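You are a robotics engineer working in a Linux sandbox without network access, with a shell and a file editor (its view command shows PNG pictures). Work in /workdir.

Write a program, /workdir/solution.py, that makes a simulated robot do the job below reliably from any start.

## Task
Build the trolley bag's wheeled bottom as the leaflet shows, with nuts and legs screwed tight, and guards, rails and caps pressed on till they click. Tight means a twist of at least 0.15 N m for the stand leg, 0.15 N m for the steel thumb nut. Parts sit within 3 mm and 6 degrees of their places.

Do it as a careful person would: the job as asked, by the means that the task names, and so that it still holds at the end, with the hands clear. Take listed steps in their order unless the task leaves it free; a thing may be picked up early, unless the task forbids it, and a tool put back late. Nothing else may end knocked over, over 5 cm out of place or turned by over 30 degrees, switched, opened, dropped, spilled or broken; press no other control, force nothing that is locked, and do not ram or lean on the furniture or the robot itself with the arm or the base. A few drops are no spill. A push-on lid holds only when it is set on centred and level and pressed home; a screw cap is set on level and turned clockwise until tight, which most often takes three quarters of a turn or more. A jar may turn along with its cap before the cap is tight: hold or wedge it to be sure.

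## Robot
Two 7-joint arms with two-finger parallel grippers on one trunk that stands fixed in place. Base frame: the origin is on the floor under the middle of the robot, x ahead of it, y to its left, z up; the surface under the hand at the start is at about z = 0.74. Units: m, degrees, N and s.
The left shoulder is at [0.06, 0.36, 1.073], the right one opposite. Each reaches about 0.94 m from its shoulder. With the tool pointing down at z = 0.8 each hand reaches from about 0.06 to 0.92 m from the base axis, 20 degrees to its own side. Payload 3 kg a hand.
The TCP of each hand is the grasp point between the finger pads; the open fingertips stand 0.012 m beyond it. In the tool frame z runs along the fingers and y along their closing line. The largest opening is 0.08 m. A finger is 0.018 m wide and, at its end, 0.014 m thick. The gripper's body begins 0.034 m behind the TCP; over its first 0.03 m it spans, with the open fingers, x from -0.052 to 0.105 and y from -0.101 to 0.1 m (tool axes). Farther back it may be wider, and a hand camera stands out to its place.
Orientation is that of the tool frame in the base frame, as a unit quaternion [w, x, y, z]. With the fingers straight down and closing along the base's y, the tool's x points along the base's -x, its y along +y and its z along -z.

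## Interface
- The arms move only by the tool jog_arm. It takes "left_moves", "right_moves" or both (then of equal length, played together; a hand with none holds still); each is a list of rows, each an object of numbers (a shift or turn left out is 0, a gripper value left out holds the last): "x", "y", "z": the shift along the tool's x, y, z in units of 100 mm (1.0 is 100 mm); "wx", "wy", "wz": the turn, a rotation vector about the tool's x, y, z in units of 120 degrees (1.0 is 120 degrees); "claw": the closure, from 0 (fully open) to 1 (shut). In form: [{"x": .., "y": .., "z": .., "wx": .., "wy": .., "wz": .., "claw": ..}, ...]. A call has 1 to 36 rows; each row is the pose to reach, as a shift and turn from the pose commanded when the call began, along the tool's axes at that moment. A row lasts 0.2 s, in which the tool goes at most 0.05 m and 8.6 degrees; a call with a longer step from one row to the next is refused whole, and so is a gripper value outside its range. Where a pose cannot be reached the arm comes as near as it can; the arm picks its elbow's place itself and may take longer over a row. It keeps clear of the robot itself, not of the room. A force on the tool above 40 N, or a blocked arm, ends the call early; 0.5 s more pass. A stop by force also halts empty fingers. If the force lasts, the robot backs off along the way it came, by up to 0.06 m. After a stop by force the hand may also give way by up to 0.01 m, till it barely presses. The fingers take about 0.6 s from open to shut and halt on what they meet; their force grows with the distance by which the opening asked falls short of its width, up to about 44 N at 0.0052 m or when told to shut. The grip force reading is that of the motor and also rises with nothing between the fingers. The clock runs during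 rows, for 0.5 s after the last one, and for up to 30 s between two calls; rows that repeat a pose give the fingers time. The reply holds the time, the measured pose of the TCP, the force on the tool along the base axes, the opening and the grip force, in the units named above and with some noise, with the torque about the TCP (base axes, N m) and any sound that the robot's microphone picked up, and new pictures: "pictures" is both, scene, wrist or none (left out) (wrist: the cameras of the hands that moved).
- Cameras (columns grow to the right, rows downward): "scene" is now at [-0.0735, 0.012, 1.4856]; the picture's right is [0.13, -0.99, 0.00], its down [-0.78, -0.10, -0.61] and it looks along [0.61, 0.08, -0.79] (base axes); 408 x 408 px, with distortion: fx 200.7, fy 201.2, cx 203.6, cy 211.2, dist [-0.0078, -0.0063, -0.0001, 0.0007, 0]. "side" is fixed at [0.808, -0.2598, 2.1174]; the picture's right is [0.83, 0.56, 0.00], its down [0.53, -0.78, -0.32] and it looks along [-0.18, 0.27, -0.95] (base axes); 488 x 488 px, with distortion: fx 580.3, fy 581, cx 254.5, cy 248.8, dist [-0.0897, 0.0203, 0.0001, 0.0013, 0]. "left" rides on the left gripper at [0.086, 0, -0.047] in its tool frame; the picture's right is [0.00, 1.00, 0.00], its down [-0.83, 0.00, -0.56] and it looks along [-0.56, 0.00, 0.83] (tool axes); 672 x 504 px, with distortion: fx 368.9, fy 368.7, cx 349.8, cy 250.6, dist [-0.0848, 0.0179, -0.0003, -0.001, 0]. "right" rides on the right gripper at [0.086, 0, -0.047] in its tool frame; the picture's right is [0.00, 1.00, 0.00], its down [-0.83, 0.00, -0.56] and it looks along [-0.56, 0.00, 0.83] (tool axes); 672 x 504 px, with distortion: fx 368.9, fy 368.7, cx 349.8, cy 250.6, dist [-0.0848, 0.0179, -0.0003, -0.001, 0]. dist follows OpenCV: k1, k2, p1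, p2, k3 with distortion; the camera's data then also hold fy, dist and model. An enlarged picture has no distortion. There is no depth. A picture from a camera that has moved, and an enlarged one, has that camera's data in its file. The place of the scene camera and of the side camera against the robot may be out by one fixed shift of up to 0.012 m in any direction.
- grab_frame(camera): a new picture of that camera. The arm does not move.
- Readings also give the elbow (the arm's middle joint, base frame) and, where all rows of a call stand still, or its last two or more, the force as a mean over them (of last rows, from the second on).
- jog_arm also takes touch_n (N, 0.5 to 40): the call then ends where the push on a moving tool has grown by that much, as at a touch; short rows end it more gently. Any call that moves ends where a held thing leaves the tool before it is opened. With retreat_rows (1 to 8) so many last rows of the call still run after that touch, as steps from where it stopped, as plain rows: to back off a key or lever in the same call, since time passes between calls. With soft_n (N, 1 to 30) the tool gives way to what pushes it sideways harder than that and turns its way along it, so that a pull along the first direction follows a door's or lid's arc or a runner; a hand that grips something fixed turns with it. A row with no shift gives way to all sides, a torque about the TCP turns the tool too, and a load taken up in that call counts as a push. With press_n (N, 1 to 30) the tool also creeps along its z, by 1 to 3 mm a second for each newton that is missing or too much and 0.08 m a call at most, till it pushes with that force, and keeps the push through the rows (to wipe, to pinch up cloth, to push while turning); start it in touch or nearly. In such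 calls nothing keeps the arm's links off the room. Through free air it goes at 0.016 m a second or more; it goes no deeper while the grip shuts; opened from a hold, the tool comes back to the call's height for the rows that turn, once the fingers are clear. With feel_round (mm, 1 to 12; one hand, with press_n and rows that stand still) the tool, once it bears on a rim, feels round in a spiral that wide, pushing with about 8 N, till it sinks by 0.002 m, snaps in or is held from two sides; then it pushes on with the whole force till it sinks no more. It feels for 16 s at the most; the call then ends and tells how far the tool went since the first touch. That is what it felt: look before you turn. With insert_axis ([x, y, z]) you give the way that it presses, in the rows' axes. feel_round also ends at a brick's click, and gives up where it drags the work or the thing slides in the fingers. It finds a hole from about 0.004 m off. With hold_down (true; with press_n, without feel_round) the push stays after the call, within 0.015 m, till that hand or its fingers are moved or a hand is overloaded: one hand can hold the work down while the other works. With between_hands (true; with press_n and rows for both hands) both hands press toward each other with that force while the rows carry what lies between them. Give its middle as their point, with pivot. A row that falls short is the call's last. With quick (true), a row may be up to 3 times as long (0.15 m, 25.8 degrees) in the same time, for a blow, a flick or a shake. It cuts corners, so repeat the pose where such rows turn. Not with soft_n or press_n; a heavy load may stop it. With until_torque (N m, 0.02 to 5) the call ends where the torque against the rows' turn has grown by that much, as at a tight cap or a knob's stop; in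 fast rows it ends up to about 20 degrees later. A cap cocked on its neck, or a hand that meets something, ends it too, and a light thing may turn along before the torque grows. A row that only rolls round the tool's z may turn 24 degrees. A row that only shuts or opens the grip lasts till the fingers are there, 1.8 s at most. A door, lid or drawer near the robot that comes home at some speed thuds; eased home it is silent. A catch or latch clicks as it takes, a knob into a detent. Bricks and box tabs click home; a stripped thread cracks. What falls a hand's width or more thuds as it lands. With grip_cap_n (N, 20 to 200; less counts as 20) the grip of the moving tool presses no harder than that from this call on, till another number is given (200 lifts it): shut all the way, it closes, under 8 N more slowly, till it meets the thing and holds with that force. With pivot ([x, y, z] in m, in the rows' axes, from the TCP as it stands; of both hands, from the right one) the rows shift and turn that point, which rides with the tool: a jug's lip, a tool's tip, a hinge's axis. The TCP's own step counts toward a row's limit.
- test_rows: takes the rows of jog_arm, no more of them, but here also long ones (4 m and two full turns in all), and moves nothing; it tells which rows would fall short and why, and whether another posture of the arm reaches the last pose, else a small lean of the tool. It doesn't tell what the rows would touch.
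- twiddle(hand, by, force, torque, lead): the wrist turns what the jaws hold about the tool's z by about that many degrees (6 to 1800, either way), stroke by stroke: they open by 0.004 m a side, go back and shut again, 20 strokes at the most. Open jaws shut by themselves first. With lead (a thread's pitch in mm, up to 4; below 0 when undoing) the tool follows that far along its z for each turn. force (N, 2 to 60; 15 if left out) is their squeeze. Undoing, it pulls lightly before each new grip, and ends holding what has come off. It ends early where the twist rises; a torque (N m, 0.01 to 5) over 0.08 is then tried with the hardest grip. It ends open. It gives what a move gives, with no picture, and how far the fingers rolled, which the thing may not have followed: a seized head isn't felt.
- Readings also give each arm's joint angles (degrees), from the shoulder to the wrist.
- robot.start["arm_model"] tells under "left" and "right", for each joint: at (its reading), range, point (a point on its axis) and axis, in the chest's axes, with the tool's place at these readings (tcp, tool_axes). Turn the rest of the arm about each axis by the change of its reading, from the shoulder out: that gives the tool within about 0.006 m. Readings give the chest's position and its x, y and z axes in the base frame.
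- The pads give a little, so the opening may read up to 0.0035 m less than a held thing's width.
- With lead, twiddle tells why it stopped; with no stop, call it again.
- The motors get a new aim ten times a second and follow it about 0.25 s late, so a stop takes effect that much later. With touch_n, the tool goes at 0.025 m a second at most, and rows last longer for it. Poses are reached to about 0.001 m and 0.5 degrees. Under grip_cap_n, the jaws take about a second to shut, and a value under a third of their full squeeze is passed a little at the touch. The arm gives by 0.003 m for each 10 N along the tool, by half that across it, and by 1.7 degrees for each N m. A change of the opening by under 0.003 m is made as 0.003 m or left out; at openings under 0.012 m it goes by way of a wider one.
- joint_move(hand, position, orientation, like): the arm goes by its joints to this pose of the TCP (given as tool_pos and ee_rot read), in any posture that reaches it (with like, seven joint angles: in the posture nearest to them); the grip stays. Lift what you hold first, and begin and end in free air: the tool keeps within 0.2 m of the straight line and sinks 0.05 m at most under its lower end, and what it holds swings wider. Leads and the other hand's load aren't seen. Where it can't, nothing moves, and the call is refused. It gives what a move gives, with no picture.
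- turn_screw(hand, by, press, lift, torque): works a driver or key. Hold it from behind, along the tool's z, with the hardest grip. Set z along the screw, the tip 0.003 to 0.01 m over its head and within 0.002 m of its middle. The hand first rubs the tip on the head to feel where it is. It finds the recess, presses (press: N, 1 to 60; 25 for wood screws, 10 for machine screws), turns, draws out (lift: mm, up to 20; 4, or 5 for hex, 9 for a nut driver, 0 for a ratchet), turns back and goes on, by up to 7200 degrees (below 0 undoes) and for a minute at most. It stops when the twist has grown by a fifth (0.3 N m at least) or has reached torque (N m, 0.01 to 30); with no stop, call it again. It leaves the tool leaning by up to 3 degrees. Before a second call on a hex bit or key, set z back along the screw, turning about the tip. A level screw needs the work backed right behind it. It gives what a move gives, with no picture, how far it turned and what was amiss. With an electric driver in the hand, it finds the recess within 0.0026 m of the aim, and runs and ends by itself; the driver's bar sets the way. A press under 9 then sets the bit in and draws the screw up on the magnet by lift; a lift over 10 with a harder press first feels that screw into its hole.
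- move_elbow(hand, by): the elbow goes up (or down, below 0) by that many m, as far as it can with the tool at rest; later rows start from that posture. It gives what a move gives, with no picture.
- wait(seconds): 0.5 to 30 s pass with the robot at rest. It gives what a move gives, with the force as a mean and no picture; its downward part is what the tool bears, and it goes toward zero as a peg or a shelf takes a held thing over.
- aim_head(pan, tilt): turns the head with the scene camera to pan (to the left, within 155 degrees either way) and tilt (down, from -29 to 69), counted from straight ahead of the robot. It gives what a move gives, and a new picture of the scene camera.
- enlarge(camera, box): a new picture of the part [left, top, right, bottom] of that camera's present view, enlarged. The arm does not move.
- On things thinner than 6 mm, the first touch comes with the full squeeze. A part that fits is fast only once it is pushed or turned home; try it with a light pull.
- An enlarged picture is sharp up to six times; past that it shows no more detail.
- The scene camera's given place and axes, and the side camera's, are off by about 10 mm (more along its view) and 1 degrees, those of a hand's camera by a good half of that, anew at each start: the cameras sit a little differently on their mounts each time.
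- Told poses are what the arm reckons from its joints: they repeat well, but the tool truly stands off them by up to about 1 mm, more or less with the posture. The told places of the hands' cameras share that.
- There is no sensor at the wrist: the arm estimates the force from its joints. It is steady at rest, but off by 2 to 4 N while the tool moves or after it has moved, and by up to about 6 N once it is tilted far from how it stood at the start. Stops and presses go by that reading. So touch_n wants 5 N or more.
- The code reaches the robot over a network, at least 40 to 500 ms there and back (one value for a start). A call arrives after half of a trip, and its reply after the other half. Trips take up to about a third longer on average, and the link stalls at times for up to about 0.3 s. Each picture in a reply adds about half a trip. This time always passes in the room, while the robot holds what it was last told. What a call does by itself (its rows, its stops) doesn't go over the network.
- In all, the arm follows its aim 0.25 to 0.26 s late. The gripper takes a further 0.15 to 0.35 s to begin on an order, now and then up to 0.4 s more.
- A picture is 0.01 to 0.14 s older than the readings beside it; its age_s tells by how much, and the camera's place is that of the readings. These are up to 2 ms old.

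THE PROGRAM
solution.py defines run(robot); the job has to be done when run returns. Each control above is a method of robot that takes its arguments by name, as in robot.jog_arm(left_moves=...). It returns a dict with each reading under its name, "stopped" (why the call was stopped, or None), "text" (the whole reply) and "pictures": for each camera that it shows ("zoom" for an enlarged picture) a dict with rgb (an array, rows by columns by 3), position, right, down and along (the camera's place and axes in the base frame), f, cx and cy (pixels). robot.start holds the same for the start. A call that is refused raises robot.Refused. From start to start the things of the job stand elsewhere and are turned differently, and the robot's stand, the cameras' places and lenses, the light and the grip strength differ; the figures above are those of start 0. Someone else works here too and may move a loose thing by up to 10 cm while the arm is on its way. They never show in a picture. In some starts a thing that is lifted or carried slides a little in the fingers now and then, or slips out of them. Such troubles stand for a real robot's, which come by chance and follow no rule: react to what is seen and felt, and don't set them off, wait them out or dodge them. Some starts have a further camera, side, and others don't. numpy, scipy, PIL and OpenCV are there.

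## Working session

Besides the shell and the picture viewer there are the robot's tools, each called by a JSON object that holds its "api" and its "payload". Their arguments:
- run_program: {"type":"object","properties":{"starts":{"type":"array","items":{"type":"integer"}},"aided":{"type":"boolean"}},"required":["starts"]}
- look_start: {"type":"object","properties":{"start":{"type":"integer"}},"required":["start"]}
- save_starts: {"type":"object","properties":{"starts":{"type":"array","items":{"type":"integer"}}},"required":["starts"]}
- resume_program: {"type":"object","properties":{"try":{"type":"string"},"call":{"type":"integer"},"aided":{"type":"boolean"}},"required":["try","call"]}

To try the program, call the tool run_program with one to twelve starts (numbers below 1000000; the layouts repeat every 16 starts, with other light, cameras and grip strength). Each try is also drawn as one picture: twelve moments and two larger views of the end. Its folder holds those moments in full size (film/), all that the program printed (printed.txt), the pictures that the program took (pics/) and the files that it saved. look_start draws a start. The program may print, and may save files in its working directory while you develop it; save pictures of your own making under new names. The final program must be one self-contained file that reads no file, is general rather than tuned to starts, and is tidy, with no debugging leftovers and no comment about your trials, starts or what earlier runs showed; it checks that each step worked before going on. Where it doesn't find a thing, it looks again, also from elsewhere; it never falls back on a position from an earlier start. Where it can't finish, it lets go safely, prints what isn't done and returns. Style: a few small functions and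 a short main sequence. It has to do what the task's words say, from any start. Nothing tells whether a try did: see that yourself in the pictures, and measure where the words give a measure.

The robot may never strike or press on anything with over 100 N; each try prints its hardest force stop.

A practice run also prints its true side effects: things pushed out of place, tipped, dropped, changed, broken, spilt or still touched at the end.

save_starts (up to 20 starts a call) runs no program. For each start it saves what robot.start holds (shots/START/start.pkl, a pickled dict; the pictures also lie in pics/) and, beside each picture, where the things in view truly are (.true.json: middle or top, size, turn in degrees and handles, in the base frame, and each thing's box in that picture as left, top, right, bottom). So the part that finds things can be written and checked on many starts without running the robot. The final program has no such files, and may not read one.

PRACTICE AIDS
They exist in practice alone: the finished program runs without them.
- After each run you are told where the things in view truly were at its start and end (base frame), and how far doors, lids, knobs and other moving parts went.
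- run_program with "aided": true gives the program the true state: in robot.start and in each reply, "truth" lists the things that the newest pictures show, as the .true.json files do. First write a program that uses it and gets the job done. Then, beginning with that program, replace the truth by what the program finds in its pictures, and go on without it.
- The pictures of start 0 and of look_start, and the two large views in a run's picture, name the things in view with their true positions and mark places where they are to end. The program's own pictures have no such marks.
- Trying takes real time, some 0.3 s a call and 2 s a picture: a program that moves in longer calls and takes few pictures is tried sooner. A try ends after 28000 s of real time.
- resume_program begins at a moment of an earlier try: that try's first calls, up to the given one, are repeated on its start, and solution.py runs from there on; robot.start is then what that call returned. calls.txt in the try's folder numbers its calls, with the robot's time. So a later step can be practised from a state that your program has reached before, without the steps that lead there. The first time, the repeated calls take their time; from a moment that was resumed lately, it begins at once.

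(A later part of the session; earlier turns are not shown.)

```bash
cd /workdir; cat src/d_motion.py src/e_plan.py
```

```text
# ---------------------------------------------------------------- moving

class Trouble(Exception):
    """A step has failed; it may be tried again after a new look."""


def tool_pose(position, yaw, pitch=0, roll=0):
    return shift(*position) @ turn("z", yaw) @ turn("y", pitch) @ turn("x", roll) @ DOWN


class Arm:
    """One arm with its hand camera. Poses are in the bench's axes, which calibration ties to the arm's own."""

    def __init__(self, robot, side):
        self.robot, self.side = robot, side
        self.sign = 1 if side == "left" else -1
        self.reading = robot.start
        self.frame, self.sag, self.mount_error = np.eye(4), np.eye(4), np.eye(4)
        self.white, self.other, self.parked, self.clicked = None, None, False, False

    def read(self, name):
        return self.reading[f"{self.side}_{name}"]

    @property
    def pose(self):
        T = shift(*self.read("tool_pos"))
        T[:3, :3] = Rotation.from_quat(np.roll(self.read("ee_rot"), -1)).as_matrix()
        return self.sag @ self.frame @ T

    @property
    def shoulder(self):
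        return self.frame[:3, 3] + (0.06, 0.36 * self.sign, 1.073)

    @property
    def opening(self):
        return self.read("grip_width")

    def holds(self, width):
        """Whether the shut fingers stand as on a thing of this width in mm."""
        return abs(self.opening / MM - width + 0.8) < 2.2

    def bearing(self, point):
        return np.degrees(np.arctan2(point[..., 1] - self.shoulder[1], point[..., 0] - self.shoulder[0]))

    def angles(self, T):
        """Yaw, pitch and roll of tool poses, the yaw counted within the wrist's range."""
        yaw, pitch, roll = np.degrees([np.arctan2(-T[..., 1, 0], -T[..., 0, 0]), np.arcsin(T[..., 2, 0]),
                                       np.arctan2(T[..., 2, 1], -T[..., 2, 2])])
        middle = self.bearing(T[..., :3, 3]) - 45 * self.sign
        return np.array([middle + (yaw - middle + 180) % 360 - 180, pitch, roll])

    def wrist(self, T, upward=1):
        """The middle of the wrist at tool poses; it stands out from the tool's axis toward the shoulder."""
        axis = T[..., :3, 2]
        top = T[..., :3, 3] - 0.207 * axis
        way = (self.shoulder - top) * (1, 1, upward)
        return top + 0.088 * unit(way - np.sum(way * axis, -1, keepdims=True) * axis)

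    def strain(self, T):
        """How awkward tool poses are: 0 is easy, and over 1 is out of reach."""
        stretch = norm(self.wrist(T) - self.shoulder, axis=-1)
        spin = abs(self.angles(T)[0] - self.bearing(T[..., :3, 3]) + 45 * self.sign)
        spin = spin + (angle(T[..., :3, 2], (0, 0, -1)) - 10).clip(0, 40)
        return np.max([(stretch - 0.66) / 0.055, (0.3 - stretch) / 0.1, (spin - 110) / 45], 0).clip(0)

    def rows(self, poses):
        rows = []
        for T in poses:
            v = untwist(inv(self.pose) @ T)
            rows.append(dict(zip(("x", "y", "z", "wx", "wy", "wz"), [*v[:3] * 10, *np.degrees(v[3:]) / 120])))
        return rows

    def call(self, control, **arguments):
        try:
            self.reading = {**self.reading, **control(**arguments)}
        except self.robot.Refused as refusal:
            raise Trouble(f"the {self.side} arm refuses a move ({refusal})") from refusal
        self.clicked |= any(sound in self.reading["text"].partition("heard")[2] for sound in ("snap", "click"))

    def jog(self, rows, **options):
        """Plays rows and returns why they were stopped, or None."""
        self.call(self.robot.jog_arm, **{f"{self.side}_moves": rows}, **options)
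        note(self, rows, options)  #DEV
        return self.reading["stopped"]

    def line(self, start, end, step=0.045):
        """Poses from start to end, near enough to one another to serve as rows."""
        a, b = np.r_[start[:3, 3], self.angles(start)], np.r_[end[:3, 3], self.angles(end)]
        n = int(max(norm(b[:3] - a[:3]) / step, np.abs(b[3:] - a[3:]).sum() / 8)) + 1
        return [tool_pose(p[:3], *p[3:]) for p in np.linspace(a, b, n + 1)[1:]]

    def path(self, corners, step=0.045):
        return [T for a, b in zip((self.pose, *corners), corners) for T in self.line(a, b, step)]

    def go(self, *corners, step=0.045, **options):
        """Moves along straight lines through the corners; returns why it was stopped, or None."""
        path = self.path(corners, step)
        for _ in range(8):
            stopped = self.jog(self.rows(path[:21]), **options)
            if stopped or len(path) <= 21:
                return stopped
            path = self.path(path[21:22], step) + path[22:]
        return "it does not get there"

    def settle(self, T):
        """Takes up what a move has left undone; the arm moves in whole mm along the base's axes."""
        for _ in range(3):
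            miss = (T[:3, 3] - self.pose[:3, 3]) / MM
            step = np.where(abs(miss) > 0.6, np.rint(miss), 0) * MM
            aim = (T if norm(untwist(inv(self.pose) @ T)[3:]) > 0.01 else self.pose).copy()
            aim[:3, 3] = self.pose[:3, 3] + step
            if np.allclose(aim, self.pose) or self.go(aim):
                break
        return norm(self.pose[:3, 3] - T[:3, 3]) < 2 * MM

    def route(self, T):
        """The corners of the easier way to T: straight there, or with the hand upright while it turns."""
        middle = (self.pose[:3, 3] + T[:3, 3]) / 2
        ways = [T], [tool_pose(middle, self.angles(S)[0]) for S in (self.pose, T)] + [T]
        return min(ways, key=lambda way: max(1, self.strain(np.array(self.path(way))).max()))

    def travel(self, T, height):
        """Goes up to the height, across, and down to T, once the other arm is out of the way."""
        self.other.park()
        self.parked = False
        if self.go(*(shift(z=max(0, height - S[2, 3])) @ S for S in (self.pose, *self.route(T))), T):
            raise Trouble(f"the {self.side} arm was stopped on its way")

    def grip(self, opening):
        self.jog([{"claw": float(np.clip(1 - opening / 0.08, 0, 1))}])

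    def look(self, screens=()):
        """A new picture. The camera's told place is steadier than the tool's, so the tool's is tied to it."""
        self.call(self.robot.grab_frame, camera=self.side)
        view = View(self.reading["pictures"][self.side])
        view.told = self.frame @ view.told
        view.pose = view.told @ self.mount_error
        view.tool = view.told @ inv(CAMERA)
        self.sag = shift(*view.tool[:3, 3] - self.pose[:3, 3]) @ self.sag
        view.screens = [(fingers(self.opening, 4 if self.white is None else 0.5), view.tool), *screens]
        keep(self, view)  #DEV
        return view

    def vantage(self, target, distance, pitch=25, swing=0):
        """An easy tool pose from which the camera sees the target, from about as steeply as asked, or None."""
        poses = []
        for less, more in product((0, 12, 25, 40), (0, 30, -30)):
            T = tool_pose((0, 0, 0), self.bearing(target) + swing + more, pitch - less)
            poses.append(shift(*target - apply(T @ CAMERA, (0, -0.12 * distance, distance))) @ T)
        return min(poses, key=lambda T: max(self.strain(T), 0.7))

    def twisted(self):
        """Whether the joints of the shoulder and the upper arm have wound up against each other."""
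        return abs(self.read("joint angles")[2]) > 75

    def park(self):
        """Takes the hand out of the way, and there lets a twisted arm go back to its plain posture."""
        if not self.parked:
            rest = tool_pose((0.36, 0.56 * self.sign, 1.0), 20 * self.sign)
            self.go(shift(z=max(0, 0.93 - self.pose[2, 3])) @ self.pose, rest)
            self.parked = True
        if self.twisted():
            self.call(self.robot.joint_move, hand=self.side, position=self.read("tool_pos"),
                      orientation=self.read("ee_rot"), like=[-34, -25, 0, 150, 0, 55, -14])
            note(self, [], {"joint_move": 1})  #DEV


# ---------------------------------------------------------------- planning

STOP_COST = 10
EDGE_SPOTS = [(x, k * (145 - d)) for k in (1, -1) for d in (15, 19) for x in (-42, -50)]
EDGE_SPOTS += [(d - 105, y) for d in (15, 19) for y in (-70, 0, 70)]
SPOTS = EDGE_SPOTS + [(x, y) for x in (-6, 60) for y in (0, 50, -50)] + [(-150, y) for y in (0, 50, -50, 100, -100)]


@dataclass(eq=False)
class Grasp:
    tool: np.ndarray  # the tool's pose in the part's axes
    width: float
    cost: float


@dataclass(eq=False)
class Move:
    """An arm takes a part and puts it at a goal, given in the base's axes; that is its seat if the move is final."""
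    arm: Arm
    grasp: Grasp
    spin: np.ndarray  # the turn of the part onto itself that brings it under the grasp
    goal: np.ndarray
    final: bool
    stroke: float = 0  # how far the hand can turn the part on its seat


@lru_cache(maxsize=None)
def grasps(kind):
    """The grasps for a kind. A leaning finger grips with its lower corner, and at the upper end of the part."""
    found, upright, middle = [], turn("x", -kind.rests[0]), kind.shape.middle[2] / MM
    leans = range(-min(kind.lean, 170), kind.lean + 1, 10)
    rolls = (0, 3, -3) if kind.lean < 90 and not kind.round else (0,)
    for (n, (z, yaw, width, over)), lean, roll in product(enumerate(kind.holds), leans, rolls):
        height = middle + (z - middle) * np.clip(2 * np.cos(np.radians(lean)), -1, 1)
        corner = 5 * np.sin(np.radians(2 * lean)) * (height < 10)
        tool = upright @ shift(z=height * MM) @ turn("z", yaw) @ turn("y", lean) @ turn("x", roll) @ DOWN
        depths = [(over, 0), (0.6 * over, 1.2), (0.2 * over, 2.4)] + [(3.3 - z, 7)] * (3.3 < z < 7 and lean % 180 == 0)
        found += [Grasp(tool @ shift(corner * MM, 0, (depth + width / 2 * abs(np.radians(roll)) - 12) * MM),
                        width, cost + 3 * n + abs(roll)) for depth, cost in depths]
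    return found


def spins(kind):
    """The turns that leave a part looking the same and standing the same way."""
    stance = turn("x", kind.rests[0])
    step = 15 if kind.round and kind.rests[0] == 0 else 180
    return np.array([inv(stance) @ turn("z", a) @ stance for a in range(0, 360, step)])


class Planner:
    """Chooses arms and grasps for one part among the other things on the bench; later attempts choose more freely."""

    def __init__(self, arms, bench, part, attempt=0):
        self.arms, self.bench, self.kind = arms, bench, part.kind
        self.grasps, self.spins = grasps(part.kind), spins(part.kind)
        self.grasp_costs = np.array([g.cost for g in self.grasps])
        self.whim = lambda shape, rng=np.random.default_rng(attempt): min(attempt, 4) * rng.random(shape)
        heights = bench.heights(without=part).astype(np.float32)
        self.margins = [(cv2.dilate(heights, disc(m * CELL)), cost) for m, cost in ((0, 5), (1, 1.5), (3, 0))]
        self.wrist_floor = cv2.dilate(heights, np.ones((61, 61))) + 0.07

    def crowding(self, tools, width):
        """What it costs that the hand comes near things at these poses; infinite where it touches them."""
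        costs, i = np.full(len(tools), np.inf), np.arange(len(tools))
        tools = tools.astype(np.float32)
        points = hand_points(width) @ tools[:, :3, :3].transpose(0, 2, 1) + tools[:, None, :3, 3]
        for heights, cost in self.margins:
            i = i[(points[i, :, 2] - heights[cells(points[i])]).min(1) > 0.6 * MM]
            costs[i] = cost
        return costs

    def effort(self, arm, tools):
        """What it costs an arm to stand at these poses and to rise from them; infinite where it cannot."""
        strain, wrist = np.maximum(arm.strain(tools), arm.strain(shift(z=0.08) @ tools)), arm.wrist(tools, upward=0)
        cost = 3 * strain ** 2 + abs(arm.angles(tools)[0] - arm.bearing(tools[:, :3, 3])) / 120
        return np.where((strain <= 1) & (wrist[:, 2] > self.wrist_floor[cells(wrist)]), cost, np.inf)

    def costs(self, poses, lean_cost=lambda lean: lean / 15, steepest=64):
        """The cost of holding the part at each pose with each arm and each grasp."""
        costs = np.full((len(poses), len(self.arms), len(self.grasps)), np.inf)
        for g, grasp in enumerate(self.grasps):
            tools = poses @ grasp.tool
            lean = angle(tools[:, :3, 2], (0, 0, -1))
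            i = np.flatnonzero((lean < steepest) & (abs(tools[:, 2, 1]) < 0.62))
            costs[i, :, g] = np.transpose([self.effort(arm, tools[i]) + lean_cost(lean[i]) for arm in self.arms])
            i = i[costs[i, :, g].min(1) < np.inf]
            costs[i, :, g] += self.crowding(tools[i], grasp.width)[:, None]
        return costs + self.whim(costs.shape)

    def mountings(self, seat):
        """The costs at the seat by (stroke, spin, arm, grasp), and those strokes."""
        poses = shift(z=self.kind.drop * MM) @ seat @ self.spins
        if self.kind.finish != "screw":
            return self.costs(poses, lambda lean: lean / 6, 41)[None], [0]
        costs, steps = self.costs(poses, lambda lean: lean ** 2 / 14, 21), np.arange(3, 11)
        return np.array([np.max([np.roll(costs, k, 0) for k in range(n + 1)], 0) + 12 / n for n in steps]), 15 * steps

    def stands(self):
        """The ways to lay the part on a free and flat spot, each as the list of poses that look the same."""
        shape, ground, found = self.kind.shape, self.bench.ground(), []
        firm = grown(self.bench.on_mat(), -20 * MM)
        lowest, highest = cv2.erode(ground * firm, disc(3 * CELL)), self.margins[-1][0]
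        for spot, roll in product(SPOTS, self.kind.rests[:3 if self.kind.lean > 60 else 1]):
            x, y, _ = apply(self.bench.base, np.array([*spot, 0]) * MM)
            z = ground[cells((x, y))]
            for yaw in range(0, 360 if roll % 180 else 1 if self.kind.round else 180, 15):
                poses = resting(shape, roll, heading(self.bench.base) + yaw, x, y, z) @ self.spins
                under = cells(apply(poses[0], shape.points))
                if highest[under].max() - lowest[under].min() < MM:
                    found.append(poses[abs(poses[:, 2, 1]) < 0.01] if len(poses) > 2 else poses)
        return found

    def next_move(self, pose, seat):
        """The first move on the cheapest way from a pose to the seat, or None."""
        picks, (mountings, strokes) = self.costs(pose @ self.spins), self.mountings(seat)
        start, finish = picks.min(0) + self.grasp_costs, mountings.min((0, 1)) + 2 * self.grasp_costs
        onward = finish
        stands = self.stands() if (start + finish).min() > start.min() + finish.min() + STOP_COST else []
        if stands:
            poses, ends, drop = np.concatenate(stands), np.cumsum([len(s) for s in stands])[:-1], self.kind.drop
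            places = {z: np.split(self.costs(shift(z=z * MM) @ poses), ends) for z in {drop, 0}}
            setting, taking = (np.array([p.min(0) for p in places[z]]) for z in (drop, 0))
            for _ in range(3):
                stops = setting + STOP_COST + (taking + self.grasp_costs + onward).min((1, 2), keepdims=True)
                onward = np.minimum(finish, stops.min(0))
        a, g = np.unravel_index((start + onward).argmin(), start.shape)
        log("cost", round((start + onward)[a, g], 1), "direct", round((start + finish).min(), 1), "start", round(start.min(), 1), "finish", round(finish.min(), 1), len(stands))  #DEV
        if start[a, g] + onward[a, g] == np.inf:
            return None
        pick = self.arms[a], self.grasps[g], self.spins[picks[:, a, g].argmin()]
        if onward[a, g] < finish[a, g]:
            n = stops[:, a, g].argmin()
            return Move(*pick, inv(self.bench.base) @ stands[n][places[drop][n][:, a, g].argmin()], False)
        k, s = np.unravel_index(mountings[..., a, g].argmin(), mountings.shape[:2])
        return Move(*pick, inv(self.bench.base) @ seat @ self.spins[s], True, strokes[k])
```

```bash
cd /workdir; cat src/f_job.py
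```

```text
# ---------------------------------------------------------------- getting ready

ATTEMPTS = 6


def floor(bench, poses, load=()):
    """The height of the hand that clears everything at these poses; load: points of a held part, in the tool's axes."""
    points = np.vstack([hand_points(80), *load])
    heights = cv2.dilate(bench.heights(), disc(12 * MM))
    return 0.02 + max((heights[cells(p)] - p[:, 2]).max() for p in (apply(T, points) - (0, 0, T[2, 3]) for T in poses))


def fly(arm, bench, T, load=()):
    """Goes to T, no higher than it takes to clear everything."""
    if arm.twisted():
        arm.park()
    arm.travel(T, min(1.05, floor(bench, [arm.pose, *arm.path(arm.route(T), 0.02)], load)))


def look_at(arm, bench, target, distance, pitch, swing=0):
    """A view of the target, taken with open fingers from a place clear of everything."""
    T = arm.vantage(target, distance, pitch, swing)
    fly(arm, bench, shift(z=max(0, floor(bench, [T]) - T[2, 3])) @ T)
    if arm.opening < 0.079:
        arm.grip(0.08)
    return arm.look()


def nearest(arms, point):
    return min(arms, key=lambda arm: norm(arm.shoulder - point))


def locate_base(arm):
    """Looks for the base from high up, from one place after another."""
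    for x, y, swing in ((0.58, 0, 0), (0.62, 0.1, 40), (0.55, -0.1, -40), (0.72, 0, 0), (0.45, 0, 0)):
        arm.travel(arm.vantage(np.array([x, y, TABLE]), 0.55, 20, swing), 1.0)
        view = arm.look()
        base = find_base(view, mat_colour(view))
        if base is not None:
            return base
    raise Trouble("the base is not to be seen")


def calibrate(arm, base):
    """Measures how the arm's camera is mounted, and returns the base's pose as this arm sees it."""
    for attempt in range(3):
        TAG[0] = "cal"  #DEV
        base = locate_base(arm) if attempt or base is None else base
        views = []
        for distance, pitch, swing in ((0.3, 25, 0), (0.3, 25, -70), (0.19, 10, 70), (0.24, -15, 0)):
            target = base[:3, 3] + (-0.02, 0.02 * arm.sign, 0)
            arm.travel(arm.vantage(target, distance, pitch, swing * arm.sign), 0.88)
            views.append(arm.look())
        error, base = hand_eye(views, base)
        for view in views:
            view.pose = view.told @ error
        log("cal", arm.side, untwist(error).round(4), base[:3, 3].round(4), [round(v.agreement(BASE, base)[0], 2) for v in views])  #DEV
        if min(support(view, BASE, base) for view in views) > 0.5:
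            arm.mount_error, arm.white = error, mat_colour(views[0])
            return base
    raise Trouble(f"the {arm.side} camera could not be calibrated")


def survey(arm, bench, attempt=0):
    """Views of the bench on the arm's side; each attempt looks from other places."""
    TAG[0] = "survey"  #DEV
    views = []
    offset = 0.025 * min(attempt, 3) * np.array([np.cos(2.4 * attempt), np.sin(2.4 * attempt)])
    spots = [(0.1, 0.02), (0.09, 0.3), (-0.1, 0.3)] + [(-0.12, 0.05)] * (attempt > 0) + [(0, 0.5)] * (attempt > 1)
    for x, y in spots + offset:
        views.append(look_at(arm, bench, bench.base[:3, 3] + (x, y * arm.sign, -0.02), 0.36, 25))
        bench.colours(views[-1], arm.white)
    return views


def get_ready(arms):
    """Calibrates both cameras on the base and takes stock of the bench."""
    bench, views = None, []
    for arm in arms:
        base = calibrate(arm, bench and bench.base)
        bench = bench or Bench(base)
        arm.frame = shift(*(bench.base - base)[:3, 3].clip(-6 * MM, 6 * MM))
        views += [(view, arm.white) for view in survey(arm, bench)]
    for view, white in views:
        bench.notice(view, white)
    log([(p.kind.name, round(p.trust, 2), round(tilt(p.kind, p.pose))) for p in bench.loose])  #DEV
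    return bench


def find_base_again(arm, bench):
    TAG[0] = "base again"  #DEV
    for _ in range(3):
        if bench.follow_base(look_at(arm, bench, bench.base[:3, 3], 0.3, 25)):
            return
        base = locate_base(arm)
        bench.put_base(min(base, base @ turn("z", 180), key=lambda T: norm(T - bench.base)))
    raise Trouble("the base cannot be made out")


def look_round(arms, bench, attempt):
    """Finds the loose parts anew."""
    for arm in sorted(arms, key=lambda arm: arm.parked):
        for view in survey(arm, bench, attempt):
            bench.notice(view, arm.white)
    log([(p.kind.name, round(p.trust, 2), round(tilt(p.kind, p.pose))) for p in bench.loose])  #DEV


# ---------------------------------------------------------------- taking and setting

def settled(kind, T):
    """A measured pose, set exactly level where it is so within what the pictures can tell."""
    stance = turn("x", kind.rests[0])
    if kind.name == "nut" and T[2, 2] < 0:
        T = T @ about(kind.shape.middle, turn("x", 180))
    T = tidied(kind, T)
    if kind.name == "wheel":
        T = T if T[2, 1] > 0 else T @ turn("z", 180)
    level = levelled(T @ inv(stance)) @ stance
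    level = shift(*apply(T, kind.shape.middle) - apply(level, kind.shape.middle)) @ level
    return level if abs(apply(T - level, kind.shape.corners)[:, 2]).max() < 2.3 * MM else T


def measure(bench, part, views):
    """Fits a part's pose to several views, all of which have to show it there; it may also lie rolled over."""
    views, shape = [view.behind(bench.near(part)) for view in views], part.shape
    rolls = [0] + [180] * (180 in part.kind.rests) + [90, 270] * (shape is RAIL)
    starts = [part.pose @ about(shape.middle, turn("x", roll)) for roll in rolls]
    fits = [Part(part.kind, fit(shape, T, views, (3, 3, 3, 5, 5, 5), WIDE[2:])) for T in starts]
    pose = max(fits, key=lambda p: merit(p, views)).pose
    part.trust = min(support(view, shape, pose) for view in views)
    log("measure", part.kind.name, (apply(pose, shape.middle) * 1e3).round(1), round(tilt(part.kind, settled(part.kind, pose)), 1), round(tilt(part.kind, tidied(part.kind, pose)), 1), [round(support(v, shape, pose), 2) for v in views], [round(merit(p, views)) for p in fits])  #DEV
    record("measure", part.kind, pose, views)  #DEV
    if part.trust < 0.42:
        bench.loose.remove(part)
        raise Trouble(f"the {part.kind.name} is not where it was seen")
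    part.pose = settled(part.kind, pose)


def inspect(arm, bench, part):
    """Looks at a part from close by and from two sides; returns it as now seen, and the views."""
    TAG[0] = "inspect " + part.kind.name  #DEV
    views = [look_at(arm, bench, part.middle, 0.2, 22)]
    bench.notice(views[0], arm.white)
    found = [p for p in bench.loose if p.kind is part.kind and norm(p.middle - part.middle) < 0.03]
    if not found:
        raise Trouble(f"the {part.kind.name} is no longer where it was")
    part = min(found, key=lambda p: norm(p.middle - part.middle))
    views.append(look_at(arm, bench, part.middle, 0.17, -8))
    measure(bench, part, views)
    return part, views


def above(tool, by):
    """A tool pose drawn back upward, square to the fingers' closing line."""
    return shift(*by * unit(np.array([0, 0, 1]) - tool[2, 1] * tool[:3, 1])) @ tool


def approach(arms, bench, part, seat, attempt):
    """Brings a hand over a part, having measured it; returns the part and its next move."""
    arm = nearest(arms, part.middle)
    part, views = inspect(arm, bench, part)
    for _ in range(3):
        planned = part.pose
        move = Planner(arms, bench, part, attempt).next_move(planned, bench.base @ seat.pose)
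        if not move:
            raise Trouble(f"there is no way to bring the {part.kind.name} to its place")
        log("plan", move.arm.side, move.final, move.arm.angles(planned @ move.spin @ move.grasp.tool).round(), move.arm.angles(bench.base @ move.goal @ move.grasp.tool).round(), (move.goal[:3, 3] * 1e3).round(), round(tilt(part.kind, move.goal)), move.grasp.cost, move.stroke)  #DEV
        if move.arm is not arm:
            arm, views = move.arm, [look_at(move.arm, bench, part.middle, 0.2, 15)]
        tool = planned @ move.spin @ move.grasp.tool
        fly(arm, bench, above(tool, 0.05))
        TAG[0] = "over " + part.kind.name  #DEV
        views.append(arm.look())
        measure(bench, part, views)
        move.spin = min(spins(part.kind), key=lambda s: norm(part.pose @ s @ move.grasp.tool - tool))
        if norm(untwist(inv(tool) @ part.pose @ move.spin @ move.grasp.tool)[3:]) < np.radians(10):
            return part, move
    raise Trouble(f"the {part.kind.name} cannot be made out")


def close_on(arm, tool, width):
    """Lets the open fingers down to a pose and shuts them on a thing of this width in mm."""
    if abs(arm.opening / MM - width - 7) > 2:
        arm.grip((width + 7) * MM)
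    arm.go(above(tool, 0.024))
    arm.settle(above(tool, 0.024))
    arm.go(tool, step=4 * MM, touch_n=9)
    if norm(arm.pose[:3, 3] - tool[:3, 3]) > 2.5 * MM:
        raise Trouble("the fingers do not get down to the part")
    miss = untwist(inv(arm.pose) @ tool)
    arm.grip(0)
    log("taken", round(arm.opening / MM - width, 1), (miss * (1e3, 1e3, 1e3, 57, 57, 57)).round(1))  #DEV
    if not arm.holds(width):
        raise Trouble("the fingers have missed the part")
    return miss


def release(arm, width):
    """Opens the fingers just enough, and rises."""
    arm.grip(max(width * MM, arm.opening * (arm.opening > (width + 8) * MM)) + 7 * MM)
    clear = above(arm.pose, 0.035)
    arm.go(clear)
    if arm.pose[2, 3] < clear[2, 3] - 3 * MM:
        arm.go(clear)


def in_hand(view, kind, held):
    """A held part's pose in the tool's axes, measured again. Small shifts along the line of sight count less."""
    expected = view.tool @ held
    starts = [expected, view.slide(kind.shape, expected, 30, view.tool[:3, 1])]
    pose, _ = best_fit(kind.shape, starts, view, (1.5, 0.3, 1.5, 0.6, 2, 0.3), axes=view.tool)
    slip = untwist(inv(view.tool) @ pose @ inv(held))
    record("hover", kind, pose, [view])  #DEV
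    log("held", kind.name, (slip * (1e3, 1e3, 1e3, 57, 57, 57)).round(1), round(support(view, kind.shape, pose), 2))  #DEV
    if support(view, kind.shape, pose) < 0.38 or norm(slip[:3]) > 5 * MM or norm(slip[3:]) > np.radians(10):
        raise Trouble(f"the {kind.name} has slipped in the fingers")
    return shift(-0.6 * slip[0].clip(-MM, MM)) @ twist(slip) @ held


def hover(bench, kind, move, held):
    """Carries a part to above its goal and looks again at both; returns how it is held, and where it has to go."""
    arm = move.arm
    arm.go(above(arm.pose, 0.02))
    fly(arm, bench, shift(z=(kind.lead + 22) * MM) @ bench.base @ move.goal @ inv(held), apply(held, kind.shape.points))
    TAG[0] = "hover " + kind.name  #DEV
    view = arm.look()
    held = in_hand(view, kind, held)
    view = view.behind([(kind.shape, view.tool @ held)])
    if not bench.follow_base(view) and move.final:
        raise Trouble("the base has moved")
    goal = bench.base @ move.goal
    for shape, cradle in bench.built():
        if shape is CRADLE and norm((cradle - goal)[:2, 3]) < 5 * MM:
            seen = view.behind([(s, T) for s, T in bench.built() if s in (NUT, WHEEL)])
            host = fit(CRADLE, cradle, [seen], (0.5, 0.5, 0.2, 0.05, 0.05, 0.5))
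            log("host", (untwist(inv(cradle) @ host) * (1e3, 1e3, 1e3, 57, 57, 57)).round(1), np.round(seen.agreement(CRADLE, host), 2))  #DEV
            goal = host @ inv(cradle) @ goal
    return held, goal


def lower(arm, tool, lead):
    """Lets the hand down to a pose, from lead mm above it, till it bears; returns by how many mm it falls short."""
    start = shift(z=(lead + 3) * MM) @ tool
    arm.go(start)
    if not arm.settle(start):
        raise Trouble(f"the {arm.side} arm does not get to the place")
    arm.go(shift(z=tool[2, 3] - arm.pose[2, 3] - 4 * MM) @ arm.pose, step=1.5 * MM, touch_n=7)
    log("lowered", ((arm.pose[:3, 3] - tool[:3, 3]) * 1e3).round(1))  #DEV
    return (arm.pose[2, 3] - tool[2, 3]) / MM


def push(arm, force, **options):
    """Pushes straight down for a moment."""
    arm.jog([{"z": 0}] * 6, press_n=force, insert_axis=(-arm.pose[2, :3]).tolist(), **options)


def set_on(bench, kind, move, held):
    """Lowers a held part to its goal, feeling for the pins where it has to; returns the part's pose."""
    play = {"screw": kind.lead + 2, "click": 3}.get(move.final and kind.finish, 2.5 + kind.drop)
    for _ in range(3):
        held, place = hover(bench, kind, move, held)
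        tool = place @ inv(held)
        short = lower(move.arm, tool, kind.lead)
        if short > play and move.final and kind.finish != "screw":
            push(move.arm, 12, feel_round=3)
            short = (move.arm.pose[2, 3] - tool[2, 3]) / MM
            log("felt", ((move.arm.pose[:3, 3] - tool[:3, 3]) * 1e3).round(1))  #DEV
        if short <= play or move.arm.clicked:
            return place
    raise Trouble(f"the {kind.name} does not go down to its place")


def put_back(arm, bench, part, tool):
    """Sets a held part down where the hand, at this pose, took it."""
    arm.go(above(arm.pose, 0.02))
    fly(arm, bench, shift(z=0.03) @ tool, apply(inv(tool) @ part.pose, part.shape.points))
    lower(arm, tool, 20)
    bench.loose.append(part)


# ---------------------------------------------------------------- fastening

def swing(tool, axis, degrees):
    """A tool pose turned clockwise about the upright axis through a point, or about its own z if that is all but it."""
    if angle(tool[:3, 2], (0, 0, -1)) < 2.5:
        return tool @ turn("z", degrees)
    return about(axis, turn("z", -degrees)) @ tool


def stroke_poses(tool, axis, stroke):
    steps = int(np.ceil(stroke / (20 if angle(tool[:3, 2], (0, 0, -1)) < 2.5 else 8.4)))
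    return [swing(tool, axis, a) for a in np.linspace(0, stroke, steps + 1)]


def wind(move, axis):
    """Makes as many strokes as one call holds, bearing down on the way there; True where the twist stopped it."""
    there = stroke_poses(move.arm.pose, axis, move.stroke)
    rows = move.arm.rows([shift(z=-2 * MM) @ T for T in (*there, there[-1])] + there[::-1] + there[:1])
    rows[len(there)]["claw"], rows[-1]["claw"] = 1 - (move.grasp.width + 6) / 80, 1
    return bool(move.arm.jog(rows * (36 // len(rows)), until_torque=0.25))


def tighten(bench, seat, move, axis):
    """Turns on in small steps. The part is tight where it resists for long, forces the fingers apart or turns the base."""
    arm, twists, openings = move.arm, [], []

    def base_heading():
        bench.follow_base(arm.look([(seat.shape, bench.base @ seat.pose)]))
        return heading(bench.base)

    TAG[0] = "tighten"  #DEV
    arm.jog(arm.rows([shift(z=-2 * MM) @ arm.pose]))
    start = base_heading()
    for step in range(1, int(min(move.stroke, 75) / 3) + 1):
        arm.jog(arm.rows([swing(arm.pose, axis, 3)]))
        twists.append(arm.read("wrist_torque")[2])
        openings.append(arm.opening)
        resists = sum(twists[-6:]) / 6 > 0.3
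        spreads = step > 2 and openings[-2] > min(openings[:-1]) + 0.15 * MM
        drags = (step % 5 == 0 or sum(twists[-2:]) / 2 > 0.22) and (start - base_heading() + 180) % 360 > 181.3
        if resists or spreads or drags:
            break
    log("tight" if resists or spreads or drags else "loose", seat.kind.name, int(resists), int(spreads), int(drags), round(start - heading(bench.base), 1), *[f"{t * 100:.0f}/{o * 1e4 % 100:.0f}" for t, o in zip(twists, openings)])  #DEV
    return resists or spreads or drags


def screw(bench, seat, move):
    """Turns a part that stands on its thread till it is tight, and looks at it between the turns."""
    arm, width, gaps, wound, stopped = move.arm, move.grasp.width, [], False, False
    while len(gaps) < 30:
        TAG[0] = "screw"  #DEV
        gaps.append(bench.gap(seat, arm.look()))
        if gaps[-1] is None:
            raise Trouble(f"the {seat.kind.name} is not on its thread")
        place = bench.base @ move.goal
        try:
            close_on(arm, shift(z=1.5 * MM) @ place @ move.grasp.tool, width)
            wound = not (wound and gaps[-1] < (2 if stopped else 1.0))
            if wound:
                stopped = any(wind(move, place[:3, 3]) for _ in range(int(np.clip(gaps[-1] / 1.2, 1, 3))))
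            elif tighten(bench, seat, move, place[:3, 3]):
                return
        finally:
            release(arm, width)
    raise Trouble(f"the {seat.kind.name} does not get tight")


def press(arm):
    """Presses a held part down, harder and harder, till it clicks."""
    for force in (15, 22, 30):
        if not arm.clicked:
            push(arm, force)
            log("pressed", force, arm.clicked, (arm.pose[:3, 3] * 1e3).round(1))  #DEV
    if not arm.clicked:
        raise Trouble("the part does not click home")


# ---------------------------------------------------------------- the job

def transfer(bench, part, seat, move):
    """Carries out a move and lets go; on its seat the part is first pressed home or started on its thread."""
    arm, kind, grasp = move.arm, part.kind, move.grasp
    try:
        miss = close_on(arm, part.pose @ move.spin @ grasp.tool, grasp.width)
        bench.loose.remove(part)
        origin, arm.clicked = arm.pose, False
        try:
            place = set_on(bench, kind, move, twist(miss * (1, 0, 1, 0, 1, 0)) @ inv(grasp.tool))
        except Trouble:
            if arm.opening > 4 * MM:
                put_back(arm, bench, part, origin)
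            raise
        if move.final and kind.finish == "screw":
            arm.jog(arm.rows(stroke_poses(shift(z=-MM) @ arm.pose, place[:3, 3], move.stroke)), until_torque=0.35)
        if move.final and kind.finish == "click":
            press(arm)
            seat.fast = True
    finally:
        release(arm, grasp.width)
    return Part(kind, place)


def bring(arms, bench, seat, attempt):
    """Brings a loose part to its seat, by way of other places where it has to be turned over or passed on."""
    alike = [p for p in bench.loose if p.kind is seat.kind]
    if not alike:
        raise Trouble(f"no {seat.kind.name} is to be seen")
    alike.sort(key=lambda p: -p.trust - 0.2 * (norm(p.middle - bench.base[:3, 3]) < 0.17))
    part = alike[attempt // 2 % len(alike)]
    for _ in range(7):
        part, move = approach(arms, bench, part, seat, attempt)
        part = transfer(bench, part, seat, move)
        if move.final:
            return move
        bench.loose.append(part)
    raise Trouble(f"the {seat.kind.name} does not stay upright")


def resume(arms, bench, seat, attempt):
    """Takes stock after a failed step; returns a move for going on where the part is on its seat, else None."""
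    arm = nearest(arms, (bench.base @ seat.pose)[:3, 3])
    find_base_again(arm, bench)
    TAG[0] = "seat"  #DEV
    middle = apply(bench.base @ seat.pose, seat.shape.middle)
    views = [look_at(arm, bench, middle, 0.17, 5 * (attempt % 3), swing) for swing in (35, -35)]
    gaps, place = [bench.gap(seat, view) for view in views], bench.base @ seat.pose
    there = None not in gaps and {"screw": True, "click": False, "": min(gaps) < 2.5}[seat.kind.finish]
    if not (there or seat.fast):
        bench.notice_stray(seat, views)
        return look_round(arms, bench, attempt)
    bench.loose = [p for p in bench.loose if norm(p.middle - middle) > 0.015]
    move = Planner(arms, bench, seat, attempt).next_move(place, place)
    if not (move and move.final):
        raise Trouble(f"there is no way to get at the {seat.kind.name}")
    fly(move.arm, bench, above(bench.base @ move.goal @ move.grasp.tool, 0.04), apply(inv(move.grasp.tool), seat.shape.points))
    return move


def mount(arms, bench, seat, attempt):
    """Puts a part on its seat and fastens it; it counts as mounted only where it is then seen there."""
    move = attempt and resume(arms, bench, seat, attempt) or bring(arms, bench, seat, attempt)
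    if seat.kind.finish == "screw" and not seat.fast:
        screw(bench, seat, move)
        seat.fast = True
    TAG[0] = "check " + seat.kind.name  #DEV
    gap = bench.gap(seat, move.arm.look())
    if gap is None or gap > 2.5:
        seat.fast &= seat.kind.finish == "click"
        raise Trouble(f"the {seat.kind.name} does not sit in its place")
    bench.mounted.append(seat)


def within_reach(arms, bench):
    """The base's pose, drawn toward the robot as far as it takes for an upright hand to reach every nut."""
    for pull in np.arange(0, 0.08, 0.005):
        base = shift(-pull) @ bench.base
        tools = np.array([tool_pose(apply(base, np.array([x, y, 20]) * MM), 0) for x, y in CRADLE_STUDS])
        if np.min([arm.strain(tools) for arm in arms], 0).max() < 0.3:
            break
    return base


def slide_base(arms, bench, target, attempt):
    """Draws the base across the mat by one of its cradles, unless it is near the target already."""
    def arrived():
        return norm((bench.base - target)[:3, 3]) < 12 * MM and abs(heading(inv(target) @ bench.base)) < 10

    if attempt:
        find_base_again(min(arms, key=lambda arm: arm.parked), bench)
    if arrived():
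        return
    TAG[0] = "slide"  #DEV
    grips = [p.pose @ shift(z=0.028) @ DOWN for p in bench.mounted if p.shape is CRADLE]
    arm, grip = min(product(arms, grips), key=lambda c: c[0].strain(np.array([bench.base, target]) @ c[1]).max())
    fly(arm, bench, above(bench.base @ grip, 0.05))
    if not bench.follow_base(arm.look()):
        raise Trouble("the base has moved")
    try:
        close_on(arm, bench.base @ grip, 45)
        arm.go(shift(z=arm.pose[2, 3] - (target @ grip)[2, 3]) @ target @ grip, step=4 * MM, touch_n=15)
        bench.put_base(arm.pose @ inv(grip))
    finally:
        release(arm, 45)
    find_base_again(arm, bench)
    if not arrived():
        raise Trouble("the base does not slide into place")


def persist(step, *arguments):
    """Carries out a step, and begins it again where it fails."""
    for attempt in range(ATTEMPTS):
        try:
            return step(*arguments, attempt)
        except Trouble as trouble:
            print(f"Trying again: {trouble}.")
            log("TROUBLE", trouble)  #DEV
    return log("GIVING UP")  #DEV
    raise Trouble("a step keeps failing")


def build(arms, bench, todo):
    """Mounts the parts in the leaflet's order. For the screwing, the base is drawn within reach if need be."""
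    home = bench.base
    home = HOME.setdefault(0, home)  #DEV
    while todo:
        dump(20 - len(todo), arms, bench, home=home)  #DEV
        kind = todo[0].kind
        if kind.name == "nut" and bench.missing(kind) == 4:
            persist(slide_base, arms, bench, within_reach(arms, bench))
        if kind.name == "wheel" and bench.missing(kind) == 2:
            persist(slide_base, arms, bench, home)
        persist(mount, arms, bench, todo[0])
        todo.pop(0)


def run(robot):
    arms = [Arm(robot, "right"), Arm(robot, "left")]
    arms[0].other, arms[1].other = arms[::-1]
    todo = leaflet()
    try:
        build(arms, get_ready(arms), todo)
    except Trouble as trouble:
        print(f"Stopped, as {trouble}. Not done: {', '.join(seat.kind.name for seat in todo)}.")
    for arm in arms:
        arm.park()
```

```bash
cd /workdir; cat sl.sh dl.sh src/z_dev.py; for s in 17 18 19 20 21 22 23 25 26 27 30 31; do echo "== $s"; grep -E "TROUBLE|GIVING" runs/022_start$s/log.txt | cut -c1-130; tail -1 runs/022_start$s/calls.txt | cut -c1-100; done; ls runs/022_start17 | grep -v '^p[0-9]' | head -50
```

```text
#!/bin/bash
# summary of a log: sl.sh run_dir [from-pattern]
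grep -v '^   \. \|^   picture' runs/$1/log.txt | cut -c1-${2:-200}
#!/bin/bash
# dl.sh RUN from_time to_time : detailed log
awk -v a=$2 -v b=$3 '$1=="."{t=$2} t>=a&&t<=b' runs/$1/log.txt | sed 's/the commanded pose.*//; s/stopped in row/STOP/; s/(\(right\|left\) hand): //; s/by as much as was asked.*//' | cut -c1-${4:-190}

def overlay(v,items,sc=2,crop=None,gain=1.3):
    im=cv2.resize((255*(v.rgb[...,::-1]/255.)**(1/gain)).astype(np.uint8),None,fx=sc,fy=sc,interpolation=cv2.INTER_CUBIC)
    allp=[np.zeros((0,2))]
    for sh,T,*txt in items:
        uv=(v.outline(sh,T)[1]+0.5)*sc-0.5; allp.append(uv)
        for p in uv: cv2.circle(im,(int(p[0]*16),int(p[1]*16)),10,(0,255,255),-1,cv2.LINE_AA,4)
        if txt and len(uv): cv2.putText(im,txt[0],tuple(int(a) for a in uv.min(0)),0,0.45,(255,255,255),1)
    a=np.vstack(allp)
    if crop is not None and len(a):
        lo=np.maximum(a.min(0)-crop,0).astype(int); hi=(a.max(0)+crop).astype(int)
        im=im[lo[1]:hi[1],lo[0]:hi[0]]
    return im

import pickle as _pk
np.set_printoptions(suppress=True,linewidth=200,legacy='1.25')
LOG=[]; SHOTS=[0]; TAG=['']; HOME={}
def log(*a):
    with open('log.txt','a') as f: print(*a,file=f)
def note(arm,rows,options):
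    r=arm.reading
    extra=[l[:260] for l in r['text'].split('\n') if l and not l.startswith(('left_','right_','left j','right j','chest','head','time'))]
    log('   .',r['time_s'],arm.side[0],len(rows),options or '',(arm.pose[:3,3]*1e3).round(1),arm.angles(arm.pose).round(1),arm.read('contact_force'),arm.read('wrist_torque')[2],arm.opening,'J',*np.rint(arm.read('joint angles')).astype(int)[:3],*extra)
def keep(arm,view):
    SHOTS[0]+=1; p=dict(arm.reading['pictures'][arm.side]); p.update(side=arm.side,frame=arm.frame,mount_error=arm.mount_error,tool=arm.pose,opening=arm.opening,white=arm.white,tag=TAG[0])
    view.n=SHOTS[0]; _pk.dump(p,open(f'p{SHOTS[0]:03d}.pkl','wb')); log('   picture',SHOTS[0],TAG[0])
def reload(path):
    p=_pk.load(open(path,'rb')); v=View(p); v.told=p['frame']@v.told; v.pose=v.told@p['mount_error']; v.tool=p['tool']; v.opening=p['opening']; v.p=p
    return v

def dump(name,arms,bench,**more):
    d=dict(arms={a.side:(a.frame,a.sag,a.mount_error,a.white,a.parked) for a in arms},base=bench.base,mat=np.packbits(bench.mat),board=np.packbits(bench.board),
      loose=[(p.kind.name,p.pose,p.trust) for p in bench.loose],mounted=[(p.kind.name,p.pose,p.trust) for p in bench.mounted],time=max(a.reading['time_s'] for a in arms),**more)
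    _pk.dump(d,open(f'state_{name}.pkl','wb')); log('STATE',name,d['time'])
def restore(d,robot):
    arms=[Arm(robot,s) for s in ('right','left')]; arms[0].other,arms[1].other=arms[::-1]
    for a in arms: a.frame,a.sag,a.mount_error,a.white,a.parked=d['arms'][a.side]
    b=Bench(d['base']); b.mat,b.board=(np.unpackbits(d[k])[:b.mat.size].reshape(b.mat.shape)>0 for k in('mat','board'))
    b.loose,b.mounted=([Part(KINDS[n],T,t) for n,T,t in d[k]] for k in('loose','mounted'))
    return arms,b
NAMES={id(k.shape):n for n,k in {**KINDS,'base':SHELL}.items()}
def record(what,kind,pose,views):
    with open('obs.pkl','ab') as f: _pk.dump((what,kind.name,pose,[(v.n,[(NAMES[id(s)],T) for s,T in v.screens if id(s) in NAMES]) for v in views]),f)
def observations(run):
    out=[]
    with open(f'/workdir/runs/{run}/obs.pkl','rb') as f:
        while f.peek(1): out.append(_pk.load(f))
    return out
def revive(run,n,screens=()):
    v=reload(f'/workdir/runs/{run}/p{n:03d}.pkl'); v.n=n; v.screens=[(fingers(v.opening,.5),v.told@inv(CAMERA))]+[({**KINDS,'base':SHELL}[k].shape,T) for k,T in screens]; return v
== 17
TROUBLE the fingers have missed the part
TROUBLE the right arm was stopped on its way
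TROUBLE the leg is not on its thread
TROUBLE the wheel has slipped in the fingers
1296 2224.0 s jog_arm
== 18
TROUBLE the nut has slipped in the fingers
TROUBLE no nut is to be seen
TROUBLE no nut is to be seen
TROUBLE no nut is to be seen
TROUBLE no nut is to be seen
TROUBLE no nut is to be seen
TROUBLE no nut is to be seen
GIVING UP
TROUBLE the handle has slipped in the fingers
1359 2477.9 s jog_arm
== 19
TROUBLE the nut is not where it was seen
1356 2438.7 s jog_arm
== 20
TROUBLE the cradle has slipped in the fingers
TROUBLE no nut is to be seen
TROUBLE no nut is to be seen
TROUBLE no nut is to be seen
TROUBLE no nut is to be seen
TROUBLE no nut is to be seen
TROUBLE no nut is to be seen
GIVING UP
TROUBLE no nut is to be seen
TROUBLE no nut is to be seen
TROUBLE no nut is to be seen
TROUBLE no nut is to be seen
TROUBLE no nut is to be seen
TROUBLE no nut is to be seen
GIVING UP
TROUBLE no nut is to be seen
TROUBLE no nut is to be seen
TROUBLE no nut is to be seen
TROUBLE no nut is to be seen
TROUBLE no nut is to be seen
TROUBLE no nut is to be seen
GIVING UP
TROUBLE no nut is to be seen
TROUBLE no nut is to be seen
TROUBLE no nut is to be seen
TROUBLE no nut is to be seen
TROUBLE no nut is to be seen
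TROUBLE no nut is to be seen
GIVING UP
TROUBLE the leg is not on its thread
TROUBLE the leg is not on its thread
TROUBLE the base has moved
TROUBLE the leg is not on its thread
TROUBLE the leg is not on its thread
TROUBLE the base has moved
TROUBLE the leg does not sit in its place
GIVING UP
1494 3611.0 s jog_arm
== 21
TROUBLE the left arm was stopped on its way
TROUBLE the left arm was stopped on its way
TROUBLE the fingers do not get down to the part
1394 2902.5 s jog_arm
== 22
TROUBLE the rail is not where it was seen
TROUBLE the leg is not on its thread
TROUBLE the guard does not sit in its place
1425 2939.4 s jog_arm
== 23
TROUBLE the leg is not on its thread
1423 2581.7 s jog_arm
== 25
TROUBLE the right arm was stopped on its way
TROUBLE there is no way to bring the kick plate to its place
TROUBLE there is no way to bring the kick plate to its place
TROUBLE the collar is not where it was seen
TROUBLE the fingers do not get down to the part
TROUBLE the collar is not where it was seen
TROUBLE the right arm refuses a move (it found no way there; nothing moved)
TROUBLE the right arm refuses a move (it found no way there; nothing moved)
TROUBLE the right arm refuses a move (it found no way there; nothing moved)
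GIVING UP
TROUBLE the right arm refuses a move (it found no way there; nothing moved)
TROUBLE the right arm refuses a move (it found no way there; nothing moved)
TROUBLE the right arm refuses a move (it found no way there; nothing moved)
TROUBLE the right arm refuses a move (it found no way there; nothing moved)
TROUBLE the right arm refuses a move (it found no way there; nothing moved)
TROUBLE the right arm refuses a move (it found no way there; nothing moved)
GIVING UP
TROUBLE the right arm refuses a move (it found no way there; nothing moved)
TROUBLE the right arm refuses a move (it found no way there; nothing moved)
TROUBLE the right arm refuses a move (it found no way there; nothing moved)
TROUBLE the right arm refuses a move (it found no way there; nothing moved)
TROUBLE the right arm refuses a move (it found no way there; nothing moved)
TROUBLE the right arm refuses a move (it found no way there; nothing moved)
GIVING UP
TROUBLE the right arm refuses a move (it found no way there; nothing moved)
TROUBLE the right arm refuses a move (it found no way there; nothing moved)
TROUBLE the right arm refuses a move (it found no way there; nothing moved)
TROUBLE the right arm refuses a move (it found no way there; nothing moved)
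TROUBLE the right arm refuses a move (it found no way there; nothing moved)
TROUBLE the right arm refuses a move (it found no way there; nothing moved)
GIVING UP
TROUBLE the right arm refuses a move (it found no way there; nothing moved)
TROUBLE the right arm refuses a move (it found no way there; nothing moved)
TROUBLE the right arm refuses a move (it found no way there; nothing moved)
TROUBLE the right arm refuses a move (it found no way there; nothing moved)
TROUBLE the right arm refuses a move (it found no way there; nothing moved)
TROUBLE the right arm refuses a move (it found no way there; nothing moved)
GIVING UP
TROUBLE the right arm refuses a move (it found no way there; nothing moved)
TROUBLE the right arm refuses a move (it found no way there; nothing moved)
TROUBLE the right arm refuses a move (it found no way there; nothing moved)
TROUBLE the right arm refuses a move (it found no way there; nothing moved)
TROUBLE the right arm refuses a move (it found no way there; nothing moved)
TROUBLE the right arm refuses a move (it found no way there; nothing moved)
GIVING UP
TROUBLE the right arm refuses a move (it found no way there; nothing moved)
TROUBLE the right arm refuses a move (it found no way there; nothing moved)
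TROUBLE the right arm refuses a move (it found no way there; nothing moved)
TROUBLE the right arm refuses a move (it found no way there; nothing moved)
TROUBLE the right arm refuses a move (it found no way there; nothing moved)
TROUBLE the right arm refuses a move (it found no way there; nothing moved)
GIVING UP
TROUBLE the right arm refuses a move (it found no way there; nothing moved)
TROUBLE the right arm refuses a move (it found no way there; nothing moved)
TROUBLE the right arm refuses a move (it found no way there; nothing moved)
TROUBLE the right arm refuses a move (it found no way there; nothing moved)
TROUBLE the right arm refuses a move (it found no way there; nothing moved)
TROUBLE the right arm refuses a move (it found no way there; nothing moved)
GIVING UP
TROUBLE the right arm refuses a move (it found no way there; nothing moved)
TROUBLE the right arm refuses a move (it found no way there; nothing moved)
TROUBLE the right arm refuses a move (it found no way there; nothing moved)
TROUBLE the right arm refuses a move (it found no way there; nothing moved)
TROUBLE the right arm refuses a move (it found no way there; nothing moved)
TROUBLE the right arm refuses a move (it found no way there; nothing moved)
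GIVING UP
1157 2704.3 s jog_arm
== 26
1236 2222.5 s jog_arm
== 27
TROUBLE the rail has slipped in the fingers
TROUBLE the base has moved
TROUBLE the base has moved
TROUBLE the leg is not on its thread
TROUBLE no leg is to be seen
TROUBLE no leg is to be seen
TROUBLE the leg is no longer where it was
GIVING UP
1292 2524.9 s jog_arm
== 30
TROUBLE the collar does not sit in its place
1319 2206.0 s jog_arm
== 31
TROUBLE the nut is not on its thread
TROUBLE the leg is not on its thread
TROUBLE the leg is not on its thread
TROUBLE the guard has slipped in the fingers
1257 2476.7 s jog_arm
calls.txt
film
film.png
log.txt
obs.pkl
pics
printed.txt
solution.py
state_0.pkl
state_1.pkl
state_10.pkl
state_11.pkl
state_12.pkl
state_13.pkl
state_14.pkl
state_15.pkl
state_16.pkl
state_17.pkl
state_18.pkl
state_19.pkl
state_2.pkl
state_3.pkl
state_4.pkl
state_5.pkl
state_6.pkl
state_7.pkl
state_8.pkl
state_9.pkl
```

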